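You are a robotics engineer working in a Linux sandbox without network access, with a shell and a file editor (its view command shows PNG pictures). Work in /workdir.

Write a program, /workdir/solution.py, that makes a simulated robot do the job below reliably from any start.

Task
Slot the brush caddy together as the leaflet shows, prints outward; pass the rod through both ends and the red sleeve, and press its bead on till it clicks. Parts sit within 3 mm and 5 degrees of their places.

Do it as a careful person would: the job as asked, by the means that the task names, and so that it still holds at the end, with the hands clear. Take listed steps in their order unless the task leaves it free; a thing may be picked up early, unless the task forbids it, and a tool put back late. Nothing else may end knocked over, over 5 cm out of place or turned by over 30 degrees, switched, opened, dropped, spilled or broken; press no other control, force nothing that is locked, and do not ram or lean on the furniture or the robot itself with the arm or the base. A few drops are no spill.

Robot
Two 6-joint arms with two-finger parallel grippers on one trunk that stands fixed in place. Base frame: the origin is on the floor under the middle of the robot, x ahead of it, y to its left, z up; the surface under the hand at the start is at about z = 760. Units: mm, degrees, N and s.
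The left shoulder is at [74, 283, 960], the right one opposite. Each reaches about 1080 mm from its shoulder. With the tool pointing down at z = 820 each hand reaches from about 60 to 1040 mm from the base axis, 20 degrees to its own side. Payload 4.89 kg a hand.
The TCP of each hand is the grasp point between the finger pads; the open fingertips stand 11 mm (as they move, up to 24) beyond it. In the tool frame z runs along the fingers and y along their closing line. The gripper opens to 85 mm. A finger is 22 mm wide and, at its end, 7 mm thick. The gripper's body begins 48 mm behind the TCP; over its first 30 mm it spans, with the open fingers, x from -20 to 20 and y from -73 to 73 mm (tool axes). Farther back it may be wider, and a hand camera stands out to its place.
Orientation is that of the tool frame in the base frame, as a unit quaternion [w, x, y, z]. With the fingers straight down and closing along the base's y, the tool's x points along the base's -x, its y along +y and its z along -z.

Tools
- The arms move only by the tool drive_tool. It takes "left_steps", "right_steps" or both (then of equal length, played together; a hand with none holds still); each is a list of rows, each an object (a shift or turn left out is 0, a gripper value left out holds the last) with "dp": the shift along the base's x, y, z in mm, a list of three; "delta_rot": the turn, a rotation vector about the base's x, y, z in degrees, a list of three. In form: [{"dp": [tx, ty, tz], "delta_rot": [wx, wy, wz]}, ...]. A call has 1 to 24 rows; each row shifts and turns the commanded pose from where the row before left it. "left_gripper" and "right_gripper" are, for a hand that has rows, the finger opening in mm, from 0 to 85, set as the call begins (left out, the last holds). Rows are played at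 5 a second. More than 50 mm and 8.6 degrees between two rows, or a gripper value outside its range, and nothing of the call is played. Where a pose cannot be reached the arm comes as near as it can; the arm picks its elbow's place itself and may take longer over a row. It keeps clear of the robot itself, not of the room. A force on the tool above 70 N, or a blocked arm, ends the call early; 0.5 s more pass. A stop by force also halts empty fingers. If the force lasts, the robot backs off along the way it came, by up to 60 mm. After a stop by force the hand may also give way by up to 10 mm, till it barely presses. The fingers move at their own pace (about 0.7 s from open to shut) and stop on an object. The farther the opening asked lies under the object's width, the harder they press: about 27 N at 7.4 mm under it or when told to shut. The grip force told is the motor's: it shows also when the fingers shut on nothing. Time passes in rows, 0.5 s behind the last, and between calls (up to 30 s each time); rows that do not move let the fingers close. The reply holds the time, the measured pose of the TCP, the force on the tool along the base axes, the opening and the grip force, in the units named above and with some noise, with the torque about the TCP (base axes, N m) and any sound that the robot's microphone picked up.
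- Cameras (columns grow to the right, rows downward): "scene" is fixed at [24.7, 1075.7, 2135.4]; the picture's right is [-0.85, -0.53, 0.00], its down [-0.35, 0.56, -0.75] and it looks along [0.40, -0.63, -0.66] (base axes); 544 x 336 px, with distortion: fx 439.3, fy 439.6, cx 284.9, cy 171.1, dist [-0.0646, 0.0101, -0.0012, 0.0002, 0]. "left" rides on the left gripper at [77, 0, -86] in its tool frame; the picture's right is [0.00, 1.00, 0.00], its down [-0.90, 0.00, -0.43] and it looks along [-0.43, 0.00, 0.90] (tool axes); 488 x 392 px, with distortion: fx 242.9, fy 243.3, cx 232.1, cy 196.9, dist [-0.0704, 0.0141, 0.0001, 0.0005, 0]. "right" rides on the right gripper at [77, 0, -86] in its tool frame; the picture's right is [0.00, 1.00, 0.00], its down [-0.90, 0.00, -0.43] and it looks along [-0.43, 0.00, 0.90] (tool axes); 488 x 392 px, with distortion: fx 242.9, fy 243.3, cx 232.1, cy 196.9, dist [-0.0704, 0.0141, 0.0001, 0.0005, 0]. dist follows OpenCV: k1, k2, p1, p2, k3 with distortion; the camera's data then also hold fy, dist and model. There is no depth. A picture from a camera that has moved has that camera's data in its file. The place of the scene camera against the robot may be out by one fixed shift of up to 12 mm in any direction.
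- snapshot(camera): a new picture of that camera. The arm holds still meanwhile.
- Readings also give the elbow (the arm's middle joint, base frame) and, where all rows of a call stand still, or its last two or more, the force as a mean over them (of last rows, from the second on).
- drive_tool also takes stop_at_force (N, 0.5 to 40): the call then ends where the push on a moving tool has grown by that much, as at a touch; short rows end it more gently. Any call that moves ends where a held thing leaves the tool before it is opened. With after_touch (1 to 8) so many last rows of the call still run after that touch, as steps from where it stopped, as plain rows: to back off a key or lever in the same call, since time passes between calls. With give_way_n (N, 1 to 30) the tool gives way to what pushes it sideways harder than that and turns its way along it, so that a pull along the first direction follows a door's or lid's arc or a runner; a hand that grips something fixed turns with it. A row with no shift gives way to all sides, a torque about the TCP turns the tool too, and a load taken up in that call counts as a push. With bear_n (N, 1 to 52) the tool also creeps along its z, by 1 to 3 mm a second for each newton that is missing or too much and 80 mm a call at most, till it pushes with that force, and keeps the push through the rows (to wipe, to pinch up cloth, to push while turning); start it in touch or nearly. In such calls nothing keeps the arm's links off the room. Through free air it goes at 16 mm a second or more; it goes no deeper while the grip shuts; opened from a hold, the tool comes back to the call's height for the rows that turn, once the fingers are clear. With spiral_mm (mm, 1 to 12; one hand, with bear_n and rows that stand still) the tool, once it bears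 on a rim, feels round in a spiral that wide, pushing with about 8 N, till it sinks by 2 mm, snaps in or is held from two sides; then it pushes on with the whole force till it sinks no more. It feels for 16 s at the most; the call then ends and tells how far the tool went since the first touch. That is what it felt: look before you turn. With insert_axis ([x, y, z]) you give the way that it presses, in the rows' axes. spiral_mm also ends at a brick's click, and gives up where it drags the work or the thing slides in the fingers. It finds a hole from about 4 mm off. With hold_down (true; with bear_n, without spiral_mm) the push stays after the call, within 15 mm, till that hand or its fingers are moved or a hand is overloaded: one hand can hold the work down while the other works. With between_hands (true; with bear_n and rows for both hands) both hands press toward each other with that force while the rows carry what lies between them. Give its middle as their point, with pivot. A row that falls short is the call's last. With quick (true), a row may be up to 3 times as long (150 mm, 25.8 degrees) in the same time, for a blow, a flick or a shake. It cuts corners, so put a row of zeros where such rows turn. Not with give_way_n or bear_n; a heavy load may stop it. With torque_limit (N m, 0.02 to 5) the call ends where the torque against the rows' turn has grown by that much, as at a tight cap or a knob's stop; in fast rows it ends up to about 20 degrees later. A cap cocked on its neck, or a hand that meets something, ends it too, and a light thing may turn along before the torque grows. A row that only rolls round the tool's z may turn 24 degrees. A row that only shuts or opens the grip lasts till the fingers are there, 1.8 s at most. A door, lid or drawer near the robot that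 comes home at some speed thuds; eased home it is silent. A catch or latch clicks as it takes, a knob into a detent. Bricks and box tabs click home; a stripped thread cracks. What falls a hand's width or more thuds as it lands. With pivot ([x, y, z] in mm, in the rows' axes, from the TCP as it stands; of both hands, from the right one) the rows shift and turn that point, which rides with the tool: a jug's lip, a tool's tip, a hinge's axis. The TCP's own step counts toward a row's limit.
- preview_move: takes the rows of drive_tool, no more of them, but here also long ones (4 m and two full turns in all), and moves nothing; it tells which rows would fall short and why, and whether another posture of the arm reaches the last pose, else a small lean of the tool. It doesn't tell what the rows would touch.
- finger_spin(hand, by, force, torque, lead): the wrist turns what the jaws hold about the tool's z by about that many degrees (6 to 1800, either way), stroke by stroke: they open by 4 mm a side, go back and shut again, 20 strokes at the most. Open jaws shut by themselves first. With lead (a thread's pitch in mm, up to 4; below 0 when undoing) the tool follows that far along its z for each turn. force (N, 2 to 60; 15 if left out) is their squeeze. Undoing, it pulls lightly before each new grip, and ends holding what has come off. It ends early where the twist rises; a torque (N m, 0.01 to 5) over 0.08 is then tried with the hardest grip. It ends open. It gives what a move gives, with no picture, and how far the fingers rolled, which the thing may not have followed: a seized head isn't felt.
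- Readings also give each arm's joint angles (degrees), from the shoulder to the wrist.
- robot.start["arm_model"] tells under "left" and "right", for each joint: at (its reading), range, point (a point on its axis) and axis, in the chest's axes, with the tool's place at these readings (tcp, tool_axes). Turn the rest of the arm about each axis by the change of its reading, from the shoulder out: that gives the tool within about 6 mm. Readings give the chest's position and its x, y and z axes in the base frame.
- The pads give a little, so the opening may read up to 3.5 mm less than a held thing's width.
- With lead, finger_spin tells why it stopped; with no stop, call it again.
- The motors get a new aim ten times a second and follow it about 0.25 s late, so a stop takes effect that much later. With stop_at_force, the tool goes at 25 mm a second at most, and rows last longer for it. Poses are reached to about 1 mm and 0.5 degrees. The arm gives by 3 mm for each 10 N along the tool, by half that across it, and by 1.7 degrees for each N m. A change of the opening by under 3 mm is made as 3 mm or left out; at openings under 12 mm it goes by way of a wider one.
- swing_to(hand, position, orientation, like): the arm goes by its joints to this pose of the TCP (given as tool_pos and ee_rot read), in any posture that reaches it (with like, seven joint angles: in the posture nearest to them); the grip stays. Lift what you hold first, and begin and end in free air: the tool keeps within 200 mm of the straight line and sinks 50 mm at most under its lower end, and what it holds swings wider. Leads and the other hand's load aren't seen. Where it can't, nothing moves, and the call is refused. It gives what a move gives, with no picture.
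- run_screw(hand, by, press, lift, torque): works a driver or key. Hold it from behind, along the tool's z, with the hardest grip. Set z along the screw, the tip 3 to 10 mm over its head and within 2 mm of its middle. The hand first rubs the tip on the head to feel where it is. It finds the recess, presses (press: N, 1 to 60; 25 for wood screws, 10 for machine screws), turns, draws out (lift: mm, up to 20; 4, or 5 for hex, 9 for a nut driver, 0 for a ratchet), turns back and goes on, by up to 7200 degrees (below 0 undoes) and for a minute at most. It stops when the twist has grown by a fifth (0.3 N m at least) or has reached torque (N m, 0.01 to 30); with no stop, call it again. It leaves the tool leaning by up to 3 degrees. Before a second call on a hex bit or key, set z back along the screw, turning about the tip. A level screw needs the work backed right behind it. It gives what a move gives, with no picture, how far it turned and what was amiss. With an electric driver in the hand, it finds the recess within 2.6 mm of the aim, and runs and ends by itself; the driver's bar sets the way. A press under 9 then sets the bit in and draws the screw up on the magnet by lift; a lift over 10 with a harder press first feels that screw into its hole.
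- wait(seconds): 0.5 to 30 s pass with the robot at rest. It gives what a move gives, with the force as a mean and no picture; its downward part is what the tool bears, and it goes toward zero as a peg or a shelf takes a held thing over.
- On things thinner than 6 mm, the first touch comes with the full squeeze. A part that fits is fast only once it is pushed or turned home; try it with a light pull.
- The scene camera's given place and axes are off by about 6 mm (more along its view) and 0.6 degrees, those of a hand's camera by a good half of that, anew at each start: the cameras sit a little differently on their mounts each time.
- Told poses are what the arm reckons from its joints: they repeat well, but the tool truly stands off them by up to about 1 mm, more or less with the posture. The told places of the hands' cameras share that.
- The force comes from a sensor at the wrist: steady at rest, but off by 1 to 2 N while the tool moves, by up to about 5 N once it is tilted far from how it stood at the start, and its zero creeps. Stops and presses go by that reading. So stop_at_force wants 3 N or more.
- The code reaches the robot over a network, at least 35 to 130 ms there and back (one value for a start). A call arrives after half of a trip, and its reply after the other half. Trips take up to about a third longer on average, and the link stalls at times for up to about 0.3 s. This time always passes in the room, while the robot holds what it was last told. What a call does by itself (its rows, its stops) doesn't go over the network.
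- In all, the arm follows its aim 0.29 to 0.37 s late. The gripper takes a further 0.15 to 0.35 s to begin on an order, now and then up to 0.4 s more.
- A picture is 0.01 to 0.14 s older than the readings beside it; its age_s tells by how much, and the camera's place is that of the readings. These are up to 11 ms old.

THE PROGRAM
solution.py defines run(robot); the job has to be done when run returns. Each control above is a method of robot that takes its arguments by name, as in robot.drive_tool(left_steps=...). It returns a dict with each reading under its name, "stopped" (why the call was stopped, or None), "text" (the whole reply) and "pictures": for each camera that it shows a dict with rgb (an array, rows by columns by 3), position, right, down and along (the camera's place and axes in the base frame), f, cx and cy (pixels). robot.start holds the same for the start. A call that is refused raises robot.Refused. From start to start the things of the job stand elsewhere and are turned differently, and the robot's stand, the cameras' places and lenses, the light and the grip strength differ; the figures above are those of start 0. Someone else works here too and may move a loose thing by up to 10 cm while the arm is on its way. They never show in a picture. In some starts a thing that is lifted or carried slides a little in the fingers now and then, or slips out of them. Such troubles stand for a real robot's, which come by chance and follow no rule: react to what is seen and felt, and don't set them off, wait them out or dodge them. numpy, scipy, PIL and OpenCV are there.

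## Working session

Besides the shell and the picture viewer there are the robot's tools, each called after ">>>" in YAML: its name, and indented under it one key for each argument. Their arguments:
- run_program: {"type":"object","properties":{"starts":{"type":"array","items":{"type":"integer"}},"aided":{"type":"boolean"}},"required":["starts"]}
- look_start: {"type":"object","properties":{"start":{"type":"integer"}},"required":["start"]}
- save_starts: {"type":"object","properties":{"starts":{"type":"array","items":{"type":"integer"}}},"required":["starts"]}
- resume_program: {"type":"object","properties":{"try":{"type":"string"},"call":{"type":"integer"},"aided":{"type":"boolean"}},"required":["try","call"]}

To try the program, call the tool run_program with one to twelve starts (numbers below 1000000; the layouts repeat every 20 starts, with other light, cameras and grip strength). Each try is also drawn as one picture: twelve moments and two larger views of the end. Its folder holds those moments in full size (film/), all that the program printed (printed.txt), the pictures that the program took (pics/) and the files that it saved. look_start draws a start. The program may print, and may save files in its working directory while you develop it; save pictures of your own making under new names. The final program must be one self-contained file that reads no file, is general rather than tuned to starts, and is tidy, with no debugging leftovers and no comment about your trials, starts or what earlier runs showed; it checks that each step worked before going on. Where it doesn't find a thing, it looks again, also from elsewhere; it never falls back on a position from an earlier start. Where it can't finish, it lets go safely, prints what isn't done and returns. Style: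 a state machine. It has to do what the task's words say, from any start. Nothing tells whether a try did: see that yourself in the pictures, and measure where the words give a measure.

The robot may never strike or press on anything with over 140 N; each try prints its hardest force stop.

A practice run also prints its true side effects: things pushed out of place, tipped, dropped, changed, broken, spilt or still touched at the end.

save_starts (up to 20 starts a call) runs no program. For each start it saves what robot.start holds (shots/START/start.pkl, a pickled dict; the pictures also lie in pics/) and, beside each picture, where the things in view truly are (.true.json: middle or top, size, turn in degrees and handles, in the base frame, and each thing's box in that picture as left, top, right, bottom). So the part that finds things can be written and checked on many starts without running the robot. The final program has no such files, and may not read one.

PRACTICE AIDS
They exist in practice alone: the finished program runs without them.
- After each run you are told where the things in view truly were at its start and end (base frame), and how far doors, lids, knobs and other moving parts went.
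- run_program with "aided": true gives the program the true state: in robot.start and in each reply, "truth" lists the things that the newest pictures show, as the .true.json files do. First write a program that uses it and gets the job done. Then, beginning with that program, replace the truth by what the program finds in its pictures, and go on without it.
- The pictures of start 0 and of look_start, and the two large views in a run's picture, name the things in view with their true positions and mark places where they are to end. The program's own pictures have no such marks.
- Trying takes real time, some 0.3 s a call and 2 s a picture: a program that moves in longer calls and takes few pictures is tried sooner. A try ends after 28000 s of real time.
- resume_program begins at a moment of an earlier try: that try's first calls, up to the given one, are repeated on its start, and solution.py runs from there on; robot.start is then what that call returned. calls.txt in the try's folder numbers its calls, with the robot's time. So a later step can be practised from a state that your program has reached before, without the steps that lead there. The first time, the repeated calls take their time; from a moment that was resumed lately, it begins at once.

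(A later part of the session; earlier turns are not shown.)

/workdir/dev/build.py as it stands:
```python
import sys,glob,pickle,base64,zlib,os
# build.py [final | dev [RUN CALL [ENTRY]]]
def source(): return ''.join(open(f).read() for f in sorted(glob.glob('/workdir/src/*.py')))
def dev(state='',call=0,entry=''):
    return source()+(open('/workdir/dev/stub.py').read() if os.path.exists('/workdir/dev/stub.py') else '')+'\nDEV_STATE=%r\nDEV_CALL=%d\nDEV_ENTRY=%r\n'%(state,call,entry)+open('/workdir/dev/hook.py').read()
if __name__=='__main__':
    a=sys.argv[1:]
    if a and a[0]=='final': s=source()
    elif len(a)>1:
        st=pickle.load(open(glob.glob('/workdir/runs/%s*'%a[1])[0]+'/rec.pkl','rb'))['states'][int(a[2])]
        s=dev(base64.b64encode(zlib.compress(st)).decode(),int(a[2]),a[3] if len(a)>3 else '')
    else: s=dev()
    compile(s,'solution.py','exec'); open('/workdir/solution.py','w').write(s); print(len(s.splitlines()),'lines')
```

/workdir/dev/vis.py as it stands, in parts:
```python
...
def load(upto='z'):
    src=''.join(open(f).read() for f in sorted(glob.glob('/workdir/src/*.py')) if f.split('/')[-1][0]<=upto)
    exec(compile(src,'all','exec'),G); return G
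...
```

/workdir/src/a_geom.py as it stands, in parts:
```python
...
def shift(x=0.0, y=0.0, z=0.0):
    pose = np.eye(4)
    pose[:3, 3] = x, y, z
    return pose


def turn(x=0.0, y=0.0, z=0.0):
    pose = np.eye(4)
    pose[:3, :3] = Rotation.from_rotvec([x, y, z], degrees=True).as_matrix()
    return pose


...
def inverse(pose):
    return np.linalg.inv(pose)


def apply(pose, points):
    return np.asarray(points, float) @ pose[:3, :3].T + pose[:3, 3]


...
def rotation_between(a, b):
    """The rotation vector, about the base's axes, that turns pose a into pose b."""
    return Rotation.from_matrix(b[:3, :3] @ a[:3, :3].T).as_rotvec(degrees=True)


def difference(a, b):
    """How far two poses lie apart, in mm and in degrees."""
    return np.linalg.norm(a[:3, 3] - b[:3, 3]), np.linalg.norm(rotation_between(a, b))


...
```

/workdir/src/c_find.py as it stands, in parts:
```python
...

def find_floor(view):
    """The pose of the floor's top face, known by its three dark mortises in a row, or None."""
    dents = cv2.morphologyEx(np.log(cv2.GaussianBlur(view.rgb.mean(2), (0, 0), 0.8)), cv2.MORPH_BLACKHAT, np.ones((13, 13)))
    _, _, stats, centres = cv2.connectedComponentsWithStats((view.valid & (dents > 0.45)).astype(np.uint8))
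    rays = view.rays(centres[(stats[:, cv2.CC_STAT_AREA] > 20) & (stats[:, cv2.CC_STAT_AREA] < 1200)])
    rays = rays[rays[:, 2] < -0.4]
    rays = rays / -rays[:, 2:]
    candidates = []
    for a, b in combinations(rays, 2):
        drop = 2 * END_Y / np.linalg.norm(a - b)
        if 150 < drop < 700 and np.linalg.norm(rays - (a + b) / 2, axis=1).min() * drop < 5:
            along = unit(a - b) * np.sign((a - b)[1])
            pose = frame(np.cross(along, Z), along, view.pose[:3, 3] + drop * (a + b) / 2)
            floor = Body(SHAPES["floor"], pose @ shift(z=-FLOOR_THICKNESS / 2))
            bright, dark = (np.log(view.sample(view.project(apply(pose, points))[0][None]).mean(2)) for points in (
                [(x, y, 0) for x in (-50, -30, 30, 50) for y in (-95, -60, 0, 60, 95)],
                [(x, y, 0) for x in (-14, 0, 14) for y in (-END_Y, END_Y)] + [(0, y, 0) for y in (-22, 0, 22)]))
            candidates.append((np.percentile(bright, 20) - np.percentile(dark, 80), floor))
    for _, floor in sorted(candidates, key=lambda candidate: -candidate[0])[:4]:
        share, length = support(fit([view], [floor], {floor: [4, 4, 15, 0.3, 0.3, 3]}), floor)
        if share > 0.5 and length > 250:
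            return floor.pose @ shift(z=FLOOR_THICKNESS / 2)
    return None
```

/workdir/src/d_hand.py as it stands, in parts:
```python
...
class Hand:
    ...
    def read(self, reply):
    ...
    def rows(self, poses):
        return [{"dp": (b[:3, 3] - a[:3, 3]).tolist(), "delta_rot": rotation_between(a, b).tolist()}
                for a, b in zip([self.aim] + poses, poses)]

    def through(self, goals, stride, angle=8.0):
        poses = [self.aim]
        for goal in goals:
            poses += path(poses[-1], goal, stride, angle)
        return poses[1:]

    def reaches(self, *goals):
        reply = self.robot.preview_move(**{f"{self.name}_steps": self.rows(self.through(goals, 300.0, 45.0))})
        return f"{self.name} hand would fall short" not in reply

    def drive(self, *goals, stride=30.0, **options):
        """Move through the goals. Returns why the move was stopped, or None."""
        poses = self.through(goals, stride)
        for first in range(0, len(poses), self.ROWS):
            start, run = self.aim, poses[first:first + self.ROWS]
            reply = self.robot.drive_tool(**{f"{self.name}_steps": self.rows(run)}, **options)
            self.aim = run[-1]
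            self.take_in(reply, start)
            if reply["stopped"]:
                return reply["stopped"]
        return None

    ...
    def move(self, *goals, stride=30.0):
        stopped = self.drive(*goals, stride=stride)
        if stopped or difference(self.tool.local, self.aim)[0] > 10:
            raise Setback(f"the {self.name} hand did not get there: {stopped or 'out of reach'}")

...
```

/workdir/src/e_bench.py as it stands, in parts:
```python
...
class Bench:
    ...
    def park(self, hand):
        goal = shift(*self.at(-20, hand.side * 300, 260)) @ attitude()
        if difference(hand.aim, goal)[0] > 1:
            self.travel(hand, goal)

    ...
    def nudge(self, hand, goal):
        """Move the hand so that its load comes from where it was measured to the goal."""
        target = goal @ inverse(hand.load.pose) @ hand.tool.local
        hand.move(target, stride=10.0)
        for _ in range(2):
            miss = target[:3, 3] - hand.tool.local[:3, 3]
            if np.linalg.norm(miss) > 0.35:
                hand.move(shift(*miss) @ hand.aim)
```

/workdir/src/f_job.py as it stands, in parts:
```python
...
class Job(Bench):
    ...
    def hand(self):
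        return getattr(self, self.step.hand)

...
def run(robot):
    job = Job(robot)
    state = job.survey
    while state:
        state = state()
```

>>> run_program:
  starts: [1]

```text
start 1: the program ran to its end; ended at 66 s after 49 calls; force stops 0; side effects: none; picture: runs/008_start1/film.png
truly, at the start (base frame, mm): berry end panel middle [550.0, 225.0, 878.0], turned -90.0 degrees; long divider middle [475.0, -240.0, 833.0], turned -90.0 degrees; flower side panel middle [575.0, -240.0, 832.0], turned -90.0 degrees; flower side panel middle [525.0, -240.0, 832.0], turned -90.0 degrees; short divider middle [540.0, 360.0, 828.0], turned -90.0 degrees; short divider middle [485.0, 360.0, 828.0], turned -90.0 degrees; short divider middle [430.0, 360.0, 828.0], turned -90.0 degrees; handle sleeve middle [422.0, -240.0, 825.0], turned 5.0 degrees; handle rod middle [369.0, -236.0, 827.0], turned 180.0 degrees; drying box door middle [801.0, -226.0, 887.0], turned to 0.0 degrees (shut 0.0, open 110.0); mixing cup middle [732.0, 358.0, 795.0], turned -90.0 degrees; paint cup middle [720.0, 450.0, 790.0], turned -90.0 degrees; bead jar lid middle [870.0, 460.0, 847.0], turned -90.0 degrees; wax tin middle [750.0, 245.0, 770.0], turned -90.0 degrees; leaflet middle [930.0, -265.0, 1133.0], turned -90.0 degrees; bead bowl middle [850.0, 340.0, 783.0], turned -90.0 degrees
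truly, at the end (base frame, mm): berry end panel middle [550.0, 225.0, 878.0], turned -90.0 degrees; berry end panel middle [490.0, 225.0, 878.0], turned -90.0 degrees; long divider middle [475.0, -240.0, 833.0], turned -90.0 degrees; flower side panel middle [575.0, -240.0, 832.0], turned -90.0 degrees; flower side panel middle [525.0, -240.0, 832.0], turned -90.0 degrees; short divider middle [540.0, 360.0, 828.0], turned -90.0 degrees; short divider middle [485.0, 360.0, 828.0], turned -90.0 degrees; short divider middle [430.0, 360.0, 828.0], turned -90.0 degrees; handle sleeve middle [422.0, -240.0, 825.0], turned 5.0 degrees; handle rod middle [369.0, -236.0, 827.0], turned 180.0 degrees; handle bead middle [415.0, 222.0, 825.0], turned 91.0 degrees; caddy floor middle [470.0, 20.0, 806.0], turned -90.0 degrees; caddy work board middle [470.0, 20.0, 793.0], turned -90.0 degrees; felt block middle [725.0, 155.0, 774.0], turned -55.0 degrees; wax tin middle [750.0, 245.0, 770.0], turned -90.0 degrees; mixing cup middle [732.0, 358.0, 795.0], turned -90.0 degrees
truly, parts that move: drying box door turns from 0 (shut) to 110 (open) degrees: 0 at the start, 0 to 0 on the way, 0 at the end; drying box knob turns from -35 (shut) to 35 (open) degrees: -35 at the start, -35 to -35 on the way, -35 at the end
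[survey] #0 t=0 cpu=1
[calibrate] #3 t=5 cpu=1
   M1 #41 node d[ 1.1 -0.2  0.7] r[-0.5  0.1  0.2] 
      node d[ 4.7 -2.2  4.2] r[ 0.2 -0.1 -0.2] 
      node d[ 2.8  1.5 -1.6] r[-0.1 -0.2 -0.4]  | floor 0.92/7670
   M2 #41 node d[ 0. -0. -0.] r[-0. -0.  0.] 
      node d[-0.2 -0.5  0. ] r[-0.1  0.   0. ] 
      end d[ 0.3  2.1 -0.1] r[ 0.1  0.2 -0.3] 0.64/578 0.61/450 0.70/473
      end d[0.3 2.3 0. ] r[ 0.1  0.  -0.3] 0.52/202 0.11/7 0.45/395
      long d[-0.4  0.9  0.3] r[ 0.  -0.2  0.3] 0.70/312 0.65/470 0.75/109
      side d[-0.2  0.9  0.2] r[ 0.2 -0.1  0.1] 0.65/341 0.78/77 0.77/180
      side d[-0.3  0.7 -0.3] r[ 0.6  0.2 -0.1] 0.96/81 0.94/24 0.87/179
      short d[0.6 1.2 0.4] r[-0.6  0.3  0. ] 0.78/66 0.46/73 0.00/0
      short d[-0.1  1.6 -0.7] r[ 1.   0.2 -1. ] 0.61/117 0.54/223 0.00/0
      short d[ 0.1  0.7 -0.6] r[ 0.3 -0.3  0.4] 0.69/32 0.60/104 0.00/0
      sleeve d[ 0.  -0.3  0.3] r[ 0.3  0.  -2.8] 0.62/213 0.67/202 0.81/121
      rod d[-0.1 -1.6  0.1] r[0.1 0.  8.2] 0.97/224 0.74/170 0.90/122
      bead d[0.2 0.6 0.4] r[ 0. -0. -0.] 0.78/84 0.78/93 0.40/14 | floor 0.92/7666
[choose] #41 t=52 cpu=4
[pick] #41 t=52 cpu=4
   M3 #47 end d[-0.2  0.7 -0.1] r[-0.1 -0.3 -0.1] 0.96/302 | floor 0.93/217
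Traceback (most recent call last):
  File "solution.py", line 1031, in run
    _run(r)
    ~~~~^^^
  File "solution.py", line 949, in run
    state = state()
  File "solution.py", line 1018, in g
    return f(self)
  File "solution.py", line 892, in pick
    self.grip(hand, part, [self.step.grasp], 26, PLY)
    ~~~~~~~~~^^^^^^^^^^^^^^^^^^^^^^^^^^^^^^^^^^^^^^^^
  File "solution.py", line 878, in grip
    raise Setback(f"the fingers met something above the {part.kind}")
<run_path>.Setback: the fingers met something above the end

END #49 t=66 cpu=5
```

```bash
cd /workdir; cat > dev/calls.py <<'E'
import sys,glob,pickle,numpy as np
np.set_printoptions(precision=1,suppress=True,linewidth=200)
R=pickle.load(open(glob.glob('/workdir/runs/%s*'%sys.argv[1])[0]+'/rec.pkl','rb'));a,b=int(sys.argv[2]),int(sys.argv[3])
for i,(n,kw,r) in enumerate(R['log']):
    i+=R['call']
    if not a<=i<=b or n=='start': continue
    if isinstance(r,str): print(i,n,'REFUSED',r);continue
    if n in('snapshot','preview_move'):
        if len(sys.argv)>4: print(i,n,kw.get('camera',''),r['text'][:300] if n!='snapshot' else '')
        continue
    for h in('left','right'):
        if h+'_steps' in kw or n=='wait':
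            st=kw.get(h+'_steps',[])
            print(i,h[0],len(st),np.sum([s['dp'] for s in st],0),{k:v for k,v in kw.items() if 'steps' not in k},'t',r['time'],r[h+'_tool_pos'],'F',r[h+'_wrist_force'],'gap',r[h+'_finger_gap'],r[h+'_finger_force'],(r['stopped'] or '')[:60])
    if len(sys.argv)>4 and sys.argv[4]=='t': print(r['text'])
E
python dev/calls.py 008 42 49 t | tail -45
```

```text
chest position: [0.0, 0.1, 960.0]
chest axes: [[1.0, 0.0, 0.0], [0.0, 1.0, 0.0], [0.0, 0.0, 1.0]]
47 snapshot left 
48 l 1 [ 0.4 -0.1  0.7] {} t 63.2 [492.6, 225.5, 996.6] F [0.1, -0.3, -0.6] gap 26.0 0.0 
time: 63.2
left_tool_pos: [492.6, 225.5, 996.6]
left_ee_rot: [0.002, -0.707, 0.707, 0.001]
left_wrist_force: [0.1, -0.3, -0.6]
left_moment: [0.02, 0.0, -0.02]
left_finger_gap: 26.0
left_finger_force: 0.0
left_joint angles: [7.9, -1.2, 0.0, 113.1, 112.0, 90.2, 98.0]
left_elbow: [50.8, 414.1, 1385.0]
right_tool_pos: [449.3, -279.9, 1074.3]
right_ee_rot: [0.003, 0.001, 1.0, -0.002]
right_wrist_force: [0.1, -0.5, 0.2]
right_moment: [0.05, 0.0, -0.01]
right_finger_gap: 85.1
right_finger_force: 0.1
right_joint angles: [1.0, -13.2, 0.0, 111.7, 98.8, 90.2, 1.1]
right_elbow: [-37.1, -414.9, 1374.2]
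left joints allow a turn about the tool's z of: [270.0, -70.0]
chest position: [0.0, 0.1, 960.0]
chest axes: [[1.0, 0.0, 0.0], [0.0, 1.0, 0.0], [0.0, 0.0, 1.0]]
49 l 10 [  0.   0. -50.] {'stop_at_force': 6} t 65.9 [492.6, 225.0, 947.0] F [-0.4, 0.0, 0.0] gap 26.0 0.1 
time: 65.9
left_tool_pos: [492.6, 225.0, 947.0]
left_ee_rot: [0.002, -0.707, 0.707, 0.001]
left_wrist_force: [-0.4, 0.0, 0.0]
left_moment: [0.0, -0.05, 0.0]
left_finger_gap: 26.0
left_finger_force: 0.1
left_joint angles: [8.0, 2.1, 0.0, 117.9, 120.0, 90.2, 98.0]
left_elbow: [74.9, 411.0, 1384.8]
right_tool_pos: [449.3, -279.9, 1074.3]
right_ee_rot: [0.003, 0.001, 1.0, -0.002]
right_wrist_force: [0.2, -0.5, 0.4]
right_moment: [0.05, 0.02, 0.0]
right_finger_gap: 85.1
right_finger_force: 0.1
right_joint angles: [1.0, -13.2, 0.0, 111.7, 98.8, 90.2, 1.1]
right_elbow: [-37.1, -414.9, 1374.2]
left joints allow a turn about the tool's z of: [270.0, -70.0]
chest position: [0.0, 0.1, 960.0]
chest axes: [[1.0, 0.0, 0.0], [0.0, 1.0, 0.0], [0.0, 0.0, 1.0]]
```

```bash
cd /workdir; cat > dev/aim.py <<'E'
import sys,glob,pickle,numpy as np
from scipy.spatial.transform import Rotation as Ro
np.set_printoptions(precision=1,suppress=True,linewidth=200)
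R=pickle.load(open(glob.glob('/workdir/runs/%s*'%sys.argv[1])[0]+'/rec.pkl','rb'))
s=R['log'][0][2]
Q=lambda q:Ro.from_quat([*q[1:],q[0]])
A={h:[np.array(s[h+'_tool_pos']),Q(s[h+'_ee_rot'])] for h in('left','right')}
for i,(n,kw,r) in enumerate(R['log']):
    if n=='drive_tool':
        for h in A:
            for st in kw.get(h+'_steps',[]): A[h][0]=A[h][0]+st['dp']; A[h][1]=Ro.from_rotvec(st['delta_rot'],degrees=True)*A[h][1]
            if h+'_steps' in kw: print(i,h[0],len(kw[h+'_steps']),np.sum([x['dp'] for x in kw[h+'_steps']],0),A[h][0],'err',r[h+'_tool_pos']-A[h][0],(Q(r[h+'_ee_rot'])*A[h][1].inv()).as_rotvec(degrees=True))
    if n=='snapshot':
        h=kw['camera'];p=r['pictures'][h];print('     cam',np.array(p['position'])-A[h][0]-A[h][1].apply([77,0,-86]),p.get('age_s'))
E
python dev/aim.py 008
```

```text
1 l 12 [-204.7 -169.5   70.7] [ 480.  170. 1120.] err [-0.3  0.7  0.1] [ 0.1 -0.   0.1]
2 r 8 [-127.7   81.    50.6] [ 480. -170. 1120.] err [-0.1  0.  -0.5] [-0.  -0.1 -0.1]
     cam [2.2 1.5 0.7] 0.026
5 l 8 [-33.  148.2 -44.9] [ 447.   318.2 1075.1] err [0.7 0.9 0.1] [0.1 0.  0. ]
7 r 7 [ -29.8 -111.8  -46.3] [ 450.2 -281.8 1073.7] err [-0.5  0.1 -0. ] [ 0.   0.2 -0.1]
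9 l 13 [  15.  -299.7  -59.3] [ 462.    18.5 1015.8] err [ 0.7  0.4 -0.3] [ 0.1 -0.1 -0. ]
     cam [2.5 0.9 0.4] 0.052
12 l 7 [-114.4    0.   -40. ] [347.6  18.5 975.8] err [ 0.3  0.7 -0.3] [ 0.  -0.1 -0.1]
     cam [2.1 1.2 0.3] 0.04
15 l 15 [101.8 104.9   9.9] [449.4 123.4 985.7] err [0.4 1.5 0.7] [ 0.1  0.  -0. ]
     cam [2.4 1.5 2.1] 0.021
18 l 19 [ -25.5 -142.2   21.6] [ 424.   -18.8 1007.3] err [-0.2  0.5  0.8] [ 0.  -0.4  0.1]
     cam [1.4 0.8 0.7] 0.038
21 l 12 [-59.4 287.3  23.8] [ 364.5  268.5 1031.1] err [0.3 0.4 1.2] [-0.  -0.1  0. ]
     cam [1.8 0.7 1.5] 0.021
24 l 6 [82.4 49.8 44. ] [ 447.   318.2 1075.1] err [0.5 0.5 0.7] [-0.1 -0.1  0. ]
26 r 13 [ 13.1 299.9 -57.4] [ 463.3   18.2 1016.3] err [-0.9  0.4  0. ] [-0.  -0.1 -0.1]
     cam [-0.4  0.8  0. ] 0.043
29 r 7 [-114.9    0.   -39.4] [348.4  18.2 976.9] err [-0.4  0.6  0.2] [ 0.   0.1 -0.2]
     cam [-0.2  1.5  0.7] 0.041
32 r 15 [ 102.3 -103.     9.8] [450.8 -84.8 986.7] err [0.1 0.8 0.7] [ 0.   0.  -0.2]
     cam [0.3 1.5 1.2] 0.035
35 r 19 [-26.7 139.9  21.4] [ 424.1   55.  1008.1] err [-0.8  0.7  1.4] [-0.   0.  -0.1]
     cam [-0.   1.1  1.6] 0.022
38 r 12 [ -55.9 -286.9   22.8] [ 368.2 -231.8 1030.9] err [-0.7 -0.2  1.3] [ 0.  -0.2 -0.2]
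     cam [-0.2  1.   1.2] 0.031
41 r 6 [ 82.  -49.9  42.8] [ 450.2 -281.8 1073.7] err [-0.6 -0.1  1.6] [-0.1 -0.2 -0.1]
43 r 3 [ 0.1  2.1 -1.1] [ 450.3 -279.7 1072.6] err [-1.  -0.2  1.6] [-0.2 -0.3 -0.1]
44 l 1 [0. 0. 0.] [ 447.   318.2 1075.1] err [0.3 0.6 0.8] [ 0.  -0.1  0. ]
46 l 14 [ 44.  -93.8 -81. ] [491.  224.4 994.1] err [0.9 0.5 1.7] [-0.1  0.  -0.1]
     cam [2.3 1.2 2.3] 0.028
48 l 1 [ 0.4 -0.1  0.7] [491.3 224.4 994.8] err [1.3 1.1 1.8] [-0.2 -0.1  0.1]
49 l 10 [  0.   0. -50.] [491.3 224.4 944.8] err [1.3 0.6 2.2] [-0.2 -0.1  0.1]
```

```bash
cd /workdir; cat > /tmp/r.py <<'E'
import sys,glob,pickle,numpy as np
np.set_printoptions(precision=1,suppress=True,linewidth=200)
R=pickle.load(open(glob.glob('/workdir/runs/008*')[0]+'/rec.pkl','rb'))
s=R['log'][0][2]
for name,f in [('exact',lambda x:x),('0.1',lambda x:np.round(x,1)),('trunc.1',lambda x:np.trunc(x*10)/10),('1',lambda x:np.round(x))]:
  A={h:np.array(s[h+'_tool_pos']) for h in('left','right')};E={h:[] for h in A}
  for i,(n,kw,r) in enumerate(R['log']):
    if n=='drive_tool':
        for h in A:
            for st in kw.get(h+'_steps',[]): A[h]=A[h]+f(np.array(st['dp']))
            if h+'_steps' in kw: E[h].append(r[h+'_tool_pos']-A[h])
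  print(name,[np.std(E[h],0) for h in A])
for i,(n,kw,r) in enumerate(R['log']):
    if n=='drive_tool': print(i,r['time'],r['left_tool_pos'],r['right_tool_pos'],r['chest position'])
E
python /tmp/r.py; head -c 2500 runs/005_start0/printed.txt; cat dev/e3.py dev/e4.py | head -60
```

```text
exact [array([0.5, 0.3, 0.8]), array([0.3, 0.4, 0.7])]
0.1 [array([0.3, 0.3, 0.2]), array([0.2, 0.2, 0.2])]
trunc.1 [array([0.9, 0.6, 1.8]), array([0.8, 0.8, 1.7])]
1 [array([5.3, 4. , 4.1]), array([5.6, 3.5, 2.4])]
1 3.1 [479.7, 170.7, 1120.1] [607.6, -251.0, 1069.5] [-0.1, 0.1, 960.0]
2 5.4 [480.4, 170.9, 1120.0] [479.9, -170.0, 1119.5] [0.2, 0.1, 960.0]
5 8.2 [447.7, 319.1, 1075.2] [479.8, -169.9, 1119.7] [0.0, 0.1, 960.0]
7 10.5 [447.7, 318.6, 1075.3] [449.7, -281.7, 1073.7] [0.0, 0.1, 960.0]
9 14.0 [462.7, 18.9, 1015.5] [449.8, -281.7, 1073.7] [0.0, 0.1, 960.0]
12 16.5 [347.9, 19.2, 975.5] [449.7, -281.4, 1073.7] [0.0, 0.1, 960.0]
15 20.6 [449.8, 124.9, 986.4] [449.8, -281.6, 1073.7] [0.0, 0.1, 960.0]
18 25.4 [423.8, -18.3, 1008.1] [449.8, -281.5, 1073.7] [0.0, 0.1, 960.0]
21 28.9 [364.8, 268.9, 1032.3] [449.7, -281.6, 1073.7] [-0.1, 0.1, 960.0]
24 31.2 [447.5, 318.7, 1075.8] [449.9, -281.6, 1073.7] [0.0, 0.1, 960.0]
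26 34.7 [447.3, 318.8, 1075.9] [462.4, 18.6, 1016.3] [0.0, 0.1, 960.0]
29 37.2 [447.2, 318.7, 1075.9] [348.0, 18.8, 977.1] [0.0, 0.1, 960.0]
32 41.4 [447.3, 318.8, 1075.9] [450.9, -84.0, 987.4] [0.0, 0.1, 960.0]
35 46.3 [447.3, 318.7, 1075.9] [423.3, 55.7, 1009.5] [0.0, 0.0, 960.0]
38 49.7 [447.3, 318.6, 1075.9] [367.5, -232.0, 1032.2] [0.0, 0.1, 960.0]
41 52.0 [447.2, 318.8, 1075.9] [449.6, -281.9, 1075.3] [-0.1, 0.1, 960.0]
43 56.3 [447.3, 318.7, 1075.9] [449.3, -279.9, 1074.2] [0.0, 0.1, 960.0]
44 58.2 [447.3, 318.8, 1075.9] [449.3, -279.9, 1074.3] [0.0, 0.1, 960.0]
46 62.0 [491.9, 224.9, 995.8] [449.3, -279.9, 1074.3] [0.0, 0.1, 960.0]
48 63.2 [492.6, 225.5, 996.6] [449.3, -279.9, 1074.3] [0.0, 0.1, 960.0]
49 65.9 [492.6, 225.0, 947.0] [449.3, -279.9, 1074.3] [0.0, 0.1, 960.0]
right go [ 620.  -30. 1000.] err [-0.5 -0.1  0. ] [0. 0. 0.] F [-0.5, -0.2, -0.4] gap 85.1 0.0 t 2.1 [23.5, 26.4, 0.0, 78.1, 104.5, 90.0, 23.6]
[0.3, 0, 0] 1 0 (0, 0, 0) -> [-0.3  0.  -0.1] [0. 0. 0.] [23.5, 26.4, 0.0, 78.2, 104.6, 90.0, 23.6] 4.8
[0.3, 0, 0] 1 0 (0, 0, 0) -> [ 0.7 -0.4 -0.1] [0. 0. 0.] [23.5, 26.5, 0.0, 78.0, 104.6, 90.0, 23.5] 5.7
[0.3, 0, 0] 1 0 (0, 0, 0) -> [ 0.2 -0.3  0.1] [0. 0. 0.] [23.5, 26.5, 0.0, 78.0, 104.6, 90.0, 23.5] 6.7
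[0.3, 0, 0] 1 0 (0, 0, 0) -> [-0.1 -0.3  0. ] [0. 0. 0.] [23.5, 26.5, 0.0, 78.0, 104.6, 90.0, 23.5] 7.7
[0.3, 0, 0] 1 0 (0, 0, 0) -> [0.4 0.3 0. ] [0. 0. 0.] [23.5, 26.6, 0.0, 77.8, 104.5, 90.0, 23.5] 8.6
[-0.3, 0, 0] 1 0 (0, 0, 0) -> [0.7 0.3 0.1] [0. 0. 0.] [23.5, 26.6, 0.0, 77.8, 104.5, 90.0, 23.5] 9.6
[-0.3, 0, 0] 1 0 (0, 0, 0) -> [ 0.1 -0.3  0.1] [0. 0. 0.] [23.5, 26.5, 0.0, 78.0, 104.6, 90.0, 23.5] 10.5
[-0.3, 0, 0] 1 0 (0, 0, 0) -> [ 0.4 -0.3  0.1] [0. 0. 0.] [23.5, 26.5, 0.0, 78.0, 104.6, 90.0, 23.5] 11.5
[-0.3, 0, 0] 1 0 (0, 0, 0) -> [ 0.7 -0.2  0.1] [0. 0. 0.] [23.5, 26.5, 0.0, 78.0, 104.6, 90.0, 23.5] 12.5
[-0.3, 0, 0] 1 0 (0, 0, 0) -> [ 1.  -0.2  0.1] [0. 0. 0.] [23.5, 26.5, 0.0, 78.0, 104.6, 90.0, 23.5] 13.5
[0, 0.3, 0] 1 0 (0, 0, 0) -> [0.3 0.4 0. ] [0. 0. 0.] [23.6, 26.5, 0.0, 78.0, 104.6, 90.0, 23.6] 14.4
[0, 0.3, 0] 1 0 (0, 0, 0) -> [0.3 0.1 0. ] [0. 0. 0.] [23.6, 26.5, 0.0, 78.0, 104.6, 90.0, 23.6] 15.4
[0, 0.3, 0] 1 0 (0, 0, 0) -> [ 0.3 -0.2  0. ] [0. 0. 0.] [23.6, 26.5, 0.0, 78.0, 104.6, 90.0, 23.6] 16.3
[0, 0.3, 0] 1 0 (0, 0, 0) -> [ 0.3 -0.5  0. ] [0. 0. 0.] [23.6, 26.5, 0.0, 78.0, 104.6, 90.0, 23.6] 17.3
[0, 0.3, 0] 1 0 (0, 0, 0) -> [0.  0.  0.4] [0. 0. 0.] [23.7, 26.5, 0.0, 78.0, 104.6, 90.0, 23.7] 18.2
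[0, -0.3, 0] 1 0 (0, 0, 0) -> [0.  0.3 0.3] [0. 0. 0.] [23.7, 26.5, 0.0, 78.0, 104.6, 90.0, 23.7] 19.2
[0, -0.3, 0] 1 0 (0, 0, 0) -> [ 0.6 -0.3  0.1] [0. 0. 0.] [23.6, 26.5, 0.0, 78.0, 104.6, 90.0, 23.6] 20.2
[0, -0.3, 0] 1 0 (0, 0, 0) -> [0.5 0.  0.1] [0. 0. 0.] [23.6, 26.5, 0.0, 78.0, 104.6, 90.0, 23.6] 21.2
[0, -0.3, 0] 1 0 (0, 0, 0) -> [0.5 0.3 0.1] [0. 0. 0.] [23.6, 26.5, 0.0, 78.0, 104.6, 90.0, 23.6] 22.1
[0, -0.3, 0] 1 0 (0, 0, 0) -> [ 0.  -0.6  0.1] [0. 0. 0.] [23.5, 26.4, 0.0, 78.2, 104.7, 90.0, 23.5] 23.1
[0, 0, -20] 2 0 (0, 0, 0) -> [ 0.4 -0.3  0. ] [0. 0. 0.] [23.5, 27.2, 0.0, 80.0, 107.2, 90.0, 23.5] 24.3
[0, 0, 0] 1 0 (0, 0, 0) -> [ 0.4 -0.3  0.1] [0. 0. 0.] [23.5, 27.1, 0.0, 80.0, 107.3, 90.0, 23.5] 25.4
[0, 0, -20] 2 0 (0, 0, 0) -> [ 0.2 -0.3  0. ] [-0.11  0.    0.  ] [2def run(robot):
    b=B(robot)
    T=lambda tilt,yaw=0: rz(yaw)@ry(-tilt)@DOWN
    def pick(h,p,yaw):
        p=np.array(p,float)
        b.go(h,[p[0],p[1],1040],T(0,yaw),grip=26)
        b.go(h,p+[0,0,40]); b.snap(h,'above')
        b.go(h,p,step=15); b.snap(h,'at')
        b.go(h,grip=0); b.go(h); b.snap(h,'grip')
        b.go(h,p+[0,0,30],step=8);b.go(h,p+[0,0,120])
    def put(h,p,yaw):
        p=np.array(p,float)
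        b.go(h,[p[0],p[1],max(1040,p[2]+60)],T(0,yaw))
        b.go(h,p+[0,0,35]); r=b.go(h,p+[0,0,-2],step=5,stop_at_force=6);print(r['text'][:300])
        b.go(h,grip=26); b.go(h); b.go(h,[p[0],p[1],1060])
    # left hand holds, right hand looks
    b.go('right',[450,-250,1120])
    p=[640,225,948]
    pick('left',p,-90)
    b.go('left',[640,100,1080],T(0,-90))
    b.go('left',[640,60,1080],T(0,0)); b.snap('left','held')
    b.look('right',[640,60,1010],190,T(50,90),'end')
    b.look('right',[640,60,1100],260,T(50,90),'gripper')
    b.look('right',[640,60,1100],280,T(50,50),'gripper')
    b.go('right',[560,-200,1120],T(0,0))
    b.go('left',[640,100,1080],T(0,-90))
    put('left',p,-90)
    p=[580,360,856]
    pick('left',p,-90)
    b.go('left',[580,360,1080]);b.go('left',[640,60,1080],T(0,0)); b.snap('left','held')
    b.look('right',[640,60,1050],150,T(50,90),'short')
    b.go('right',[560,-200,1120],T(0,0))
    b.go('left',[640,100,1080],T(0,-90))
    put('left',p,-90)
    b.go('left',[600,300,1120],T(0,0))
    for p,tag in (([625,-220,867],'long'),([675,-240,864],'side')):
        pick('right',p,90)
        b.go('right',[620,-200,1080]);b.go('right',[620,-60,1080],T(0,0))
        b.look('left',[620,-60,1050],160,T(50,-90),tag)
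        b.look('left',[620,-60,1050],200,T(50,-90),tag)
        b.go('left',[600,300,1120])
        put('right',p,90)
    b.save()
def run(robot):
    b=B(robot)
    b.go('right',[620,-30,1000],rz(0)@DOWN)
    b.upd(robot.wait(seconds=1))
    h='right'
    p0,R0=b.pose(h); c=np.zeros(3)
    def mv(d,n=1,z=0,w=(0,0,0)):
        nonlocal c
        c=c+np.array(d)
        r=b.upd(robot.drive_tool(right_steps=[{'dp':(np.array(d)/n).tolist(),'delta_rot':list(w)}]*n+[{}]*z))
        p,R=b.pose(h); print(d,n,z,w,'->',np.round(p-p0-c,1),np.round(Rot.from_matrix(R@R0.T).as_rotvec(degrees=True),2),r['right_joint angles'],r['time'])
    for d in ([.3,0,0],)*5+([-.3,0,0],)*5+([0,.3,0],)*5+([0,-.3,0],)*5: mv(d)
    for z in (0,2):
      for d in ([0,0,-20],[0,0,-20],[0,0,40],[30,0,0],[-30,0,0],[0,30,0],[0,-30,0]):
        mv(d,2,z); 
        if z==0: mv([0,0,0])
    for k in range(4): mv([0,0,0],w=(0,0,.15))
```

```bash
cd /workdir; python - <<'E'
s=open('src/d_hand.py').read()
s=s.replace('''        return [{"dp": (b[:3, 3] - a[:3, 3]).tolist(), "delta_rot": rotation_between(a, b).tolist()}
                for a, b in zip([self.aim] + poses, poses)]
''','''        """Rows from the aim through the poses, in the tenths that the robot works in, and the pose where they end."""
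        rows, pose = [], self.aim
        for goal in poses:
            step, rotation = np.round(goal[:3, 3] - pose[:3, 3], 1), np.round(rotation_between(pose, goal), 1)
            rows.append({"dp": step.tolist(), "delta_rot": rotation.tolist()})
            pose = shift(*pose[:3, 3] + step) @ turn(*rotation) @ shift(*-pose[:3, 3]) @ pose
        return rows, pose
''')
s=s.replace('''self.rows(self.through(goals, 300.0, 45.0))})''','''self.rows(self.through(goals, 300.0, 45.0))[0]})''')
s=s.replace('''            start, run = self.aim, poses[first:first + self.ROWS]
            reply = self.robot.drive_tool(**{f"{self.name}_steps": self.rows(run)}, **options)
            self.aim = run[-1]
''','''            start = self.aim
            rows, self.aim = self.rows(poses[first:first + self.ROWS])
            reply = self.robot.drive_tool(**{f"{self.name}_steps": rows}, **options)
''')
open('src/d_hand.py','w').write(s)
s=open('src/e_bench.py').read()
s=s.replace('''        target = goal @ inverse(hand.load.pose) @ hand.tool.local
        hand.move(target, stride=10.0)
        for _ in range(2):
            miss = target[:3, 3] - hand.tool.local[:3, 3]
            if np.linalg.norm(miss) > 0.35:
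                hand.move(shift(*miss) @ hand.aim)
''','''        hand.move(goal @ inverse(hand.load.pose) @ hand.tool.local, stride=10.0)
''')
s=s.replace("if difference(hand.aim, goal)[0] > 1:","if difference(hand.aim, goal)[0] > 20:")
open('src/e_bench.py','w').write(s)
s=open('src/c_find.py').read()
s=s.replace("if 150 < drop < 700 and","if 0 < view.pose[2, 3] - drop - TABLE < 150 and").replace("def find_floor","TABLE = 760.0\n\n\ndef find_floor")
open('src/c_find.py','w').write(s)
E
python dev/build.py
```

```text
1038 lines
```

>>> run_program:
  starts: [1]

```text
start 1: the program ran to its end; ended at 408 s after 282 calls; force stops 0; side effects: none; picture: runs/009_start1/film.png
truly, at the start (base frame, mm): berry end panel middle [550.0, 225.0, 878.0], turned -90.0 degrees; long divider middle [475.0, -240.0, 833.0], turned -90.0 degrees; flower side panel middle [575.0, -240.0, 832.0], turned -90.0 degrees; flower side panel middle [525.0, -240.0, 832.0], turned -90.0 degrees; short divider middle [540.0, 360.0, 828.0], turned -90.0 degrees; short divider middle [485.0, 360.0, 828.0], turned -90.0 degrees; short divider middle [430.0, 360.0, 828.0], turned -90.0 degrees; handle sleeve middle [422.0, -240.0, 825.0], turned 5.0 degrees; handle rod middle [369.0, -236.0, 827.0], turned 180.0 degrees; drying box door middle [801.0, -226.0, 887.0], turned to 0.0 degrees (shut 0.0, open 110.0); mixing cup middle [732.0, 358.0, 795.0], turned -90.0 degrees; paint cup middle [720.0, 450.0, 790.0], turned -90.0 degrees; bead jar lid middle [870.0, 460.0, 847.0], turned -90.0 degrees; wax tin middle [750.0, 245.0, 770.0], turned -90.0 degrees; leaflet middle [930.0, -265.0, 1133.0], turned -90.0 degrees; bead bowl middle [850.0, 340.0, 783.0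], turned -90.0 degrees
truly, at the end (base frame, mm): berry end panel middle [471.0, -64.0, 879.0], turned 0.0 degrees; berry end panel middle [471.0, 106.0, 879.0], turned -180.0 degrees; long divider middle [471.0, 21.0, 834.0], turned -90.0 degrees; flower side panel middle [516.0, 21.0, 844.0], turned 90.0 degrees; flower side panel middle [426.0, 21.0, 844.0], turned -90.0 degrees; short divider middle [471.0, -22.0, 840.0], turned -2.0 degrees; short divider middle [471.0, 20.0, 840.0], turned 0.0 degrees; short divider middle [471.0, 62.0, 840.0], turned 0.0 degrees; handle sleeve middle [422.0, -240.0, 825.0], turned -44.0 degrees; handle rod middle [369.0, -236.0, 827.0], turned 180.0 degrees; drying box door middle [801.0, -226.0, 887.0], turned to 0.0 degrees (shut 0.0, open 110.0); caddy floor middle [470.0, 20.0, 806.0], turned -90.0 degrees; mixing cup middle [732.0, 358.0, 795.0], turned -90.0 degrees; caddy work board middle [470.0, 20.0, 793.0], turned -90.0 degrees; paint cup middle [720.0, 450.0, 790.0], turned -90.0 degrees; wax tin middle [750.0, 245.0, 770.0], turned -90.0 degrees
truly, parts that move: drying box door turns from 0 (shut) to 110 (open) degrees: 0 at the start, 0 to 0 on the way, 0 at the end; drying box knob turns from -35 (shut) to 35 (open) degrees: -35 at the start, -35 to -35 on the way, -35 at the end
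[ 1.4 -1.5 -0.1] r[-0.6 -0.2  1.3] 0.79/612 0.90/604 | floor 0.80/961
   M22 #176 side d[ 0.1 -0.1 -0. ] r[ 0.  -0.  -0.1] 0.78/616 0.90/607 | floor 0.78/947
[insert] #177 t=243 cpu=17
far side left 0.900000000000091 [-0.5  0.1  1.3]
[check] #181 t=254 cpu=17
   M23 #183 side d[ 0.5 -0.   0.1] r[-0.3 -0.   0. ] 0.96/590 0.93/403 | floor 0.76/824
far side [ 0.1  0.5 -0. ] [ 0.  -0.3 -0. ]
[choose] #183 t=254 cpu=17
[pick] #183 t=254 cpu=17
   M24 #189 short d[ 0.1  1.  -0.8] r[ 0.4 -0.3  0.1] 0.93/293 | floor 0.61/111
[carry] #194 t=273 cpu=18
[line_up] #198 t=282 cpu=19
   M25 #203 short d[-0.  -0.9 -0.4] r[-0.2 -0.4  0.1] 0.84/224 0.91/183 | floor 0.74/1242
   M26 #206 short d[ 0.   0.  -0.1] r[ 0.  0. -0.] 0.90/225 0.91/185 | floor 0.72/1190
   M27 #209 short d[-0. -0. -0.] r[ 0.   0.  -0.1] 0.89/225 0.91/185 | floor 0.72/1200
[insert] #211 t=293 cpu=21
left short divider left -0.20000000000118234 [-0.7 -2.3  0.2]
[check] #215 t=304 cpu=21
   M28 #217 short d[ 0.3 -0.  -0.9] r[0.4 0.  0.3] 0.94/122 0.83/176 | floor 0.72/1242
left short divider [ 0.3  0.9 -0. ] [ 0.4 -0.3  0. ]
[choose] #217 t=304 cpu=21
[pick] #217 t=304 cpu=21
   M29 #223 short d[-0.2 -0.5  0. ] r[-1.1 -0.2  0.3] 0.96/266 | floor 0.00/0
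[carry] #228 t=323 cpu=22
[line_up] #231 t=330 cpu=23
   M30 #235 short d[ 2.  -0.9 -0.4] r[-0.3 -0.2  0.7] 0.80/141 0.89/313 | floor 0.76/633
   M31 #238 short d[ 0.  -0.  -0.1] r[ 0.  0. -0.] 0.83/143 0.88/313 | floor 0.75/648
[insert] #239 t=338 cpu=24
middle short divider left 0.9999999999985221 [-0.1 -0.8  0.2]
[check] #243 t=350 cpu=24
   M32 #245 short d[ 0.6 -0.  -0.2] r[0.2 0.2 0. ] 0.91/188 0.92/214 | floor 0.78/625
middle short divider [ 0.6  0.2 -0. ] [ 0.2 -0.   0.2]
[choose] #245 t=350 cpu=25
[pick] #245 t=350 cpu=25
   M33 #251 short d[-0.8  0.1 -0.3] r[-0.2  0.4 -0.2] 0.91/320 | floor 0.71/164
[carry] #256 t=370 cpu=26
[line_up] #260 t=380 cpu=27
   M34 #264 short d[ 0.4  0.4 -0.3] r[-0.3 -0.4 -0.1] 0.91/227 0.81/107 | floor 0.83/1148
   M35 #267 short d[ 0.4 -0.   0. ] r[-0.  0.  0.] 0.88/227 0.85/107 | floor 0.83/1147
   M36 #270 short d[-0.4  0.  -0. ] r[ 0.  0. -0.] 0.92/227 0.84/111 | floor 0.86/1143
[insert] #272 t=388 cpu=29
right short divider left -0.3000000000002956 [-1.5 -2.7  0.2]
[check] #276 t=399 cpu=29
   M37 #278 short d[-1.2  0.6 -0.5] r[ 1.7 -2.   0.8] 0.95/120 0.94/47 | floor 0.84/1139
right short divider [-1.2  0.5  0.6] [ 1.7 -0.8 -2. ]
[choose] #278 t=399 cpu=30
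[take_sleeve] #278 t=399 cpu=30
END #282 t=408 cpu=30
```

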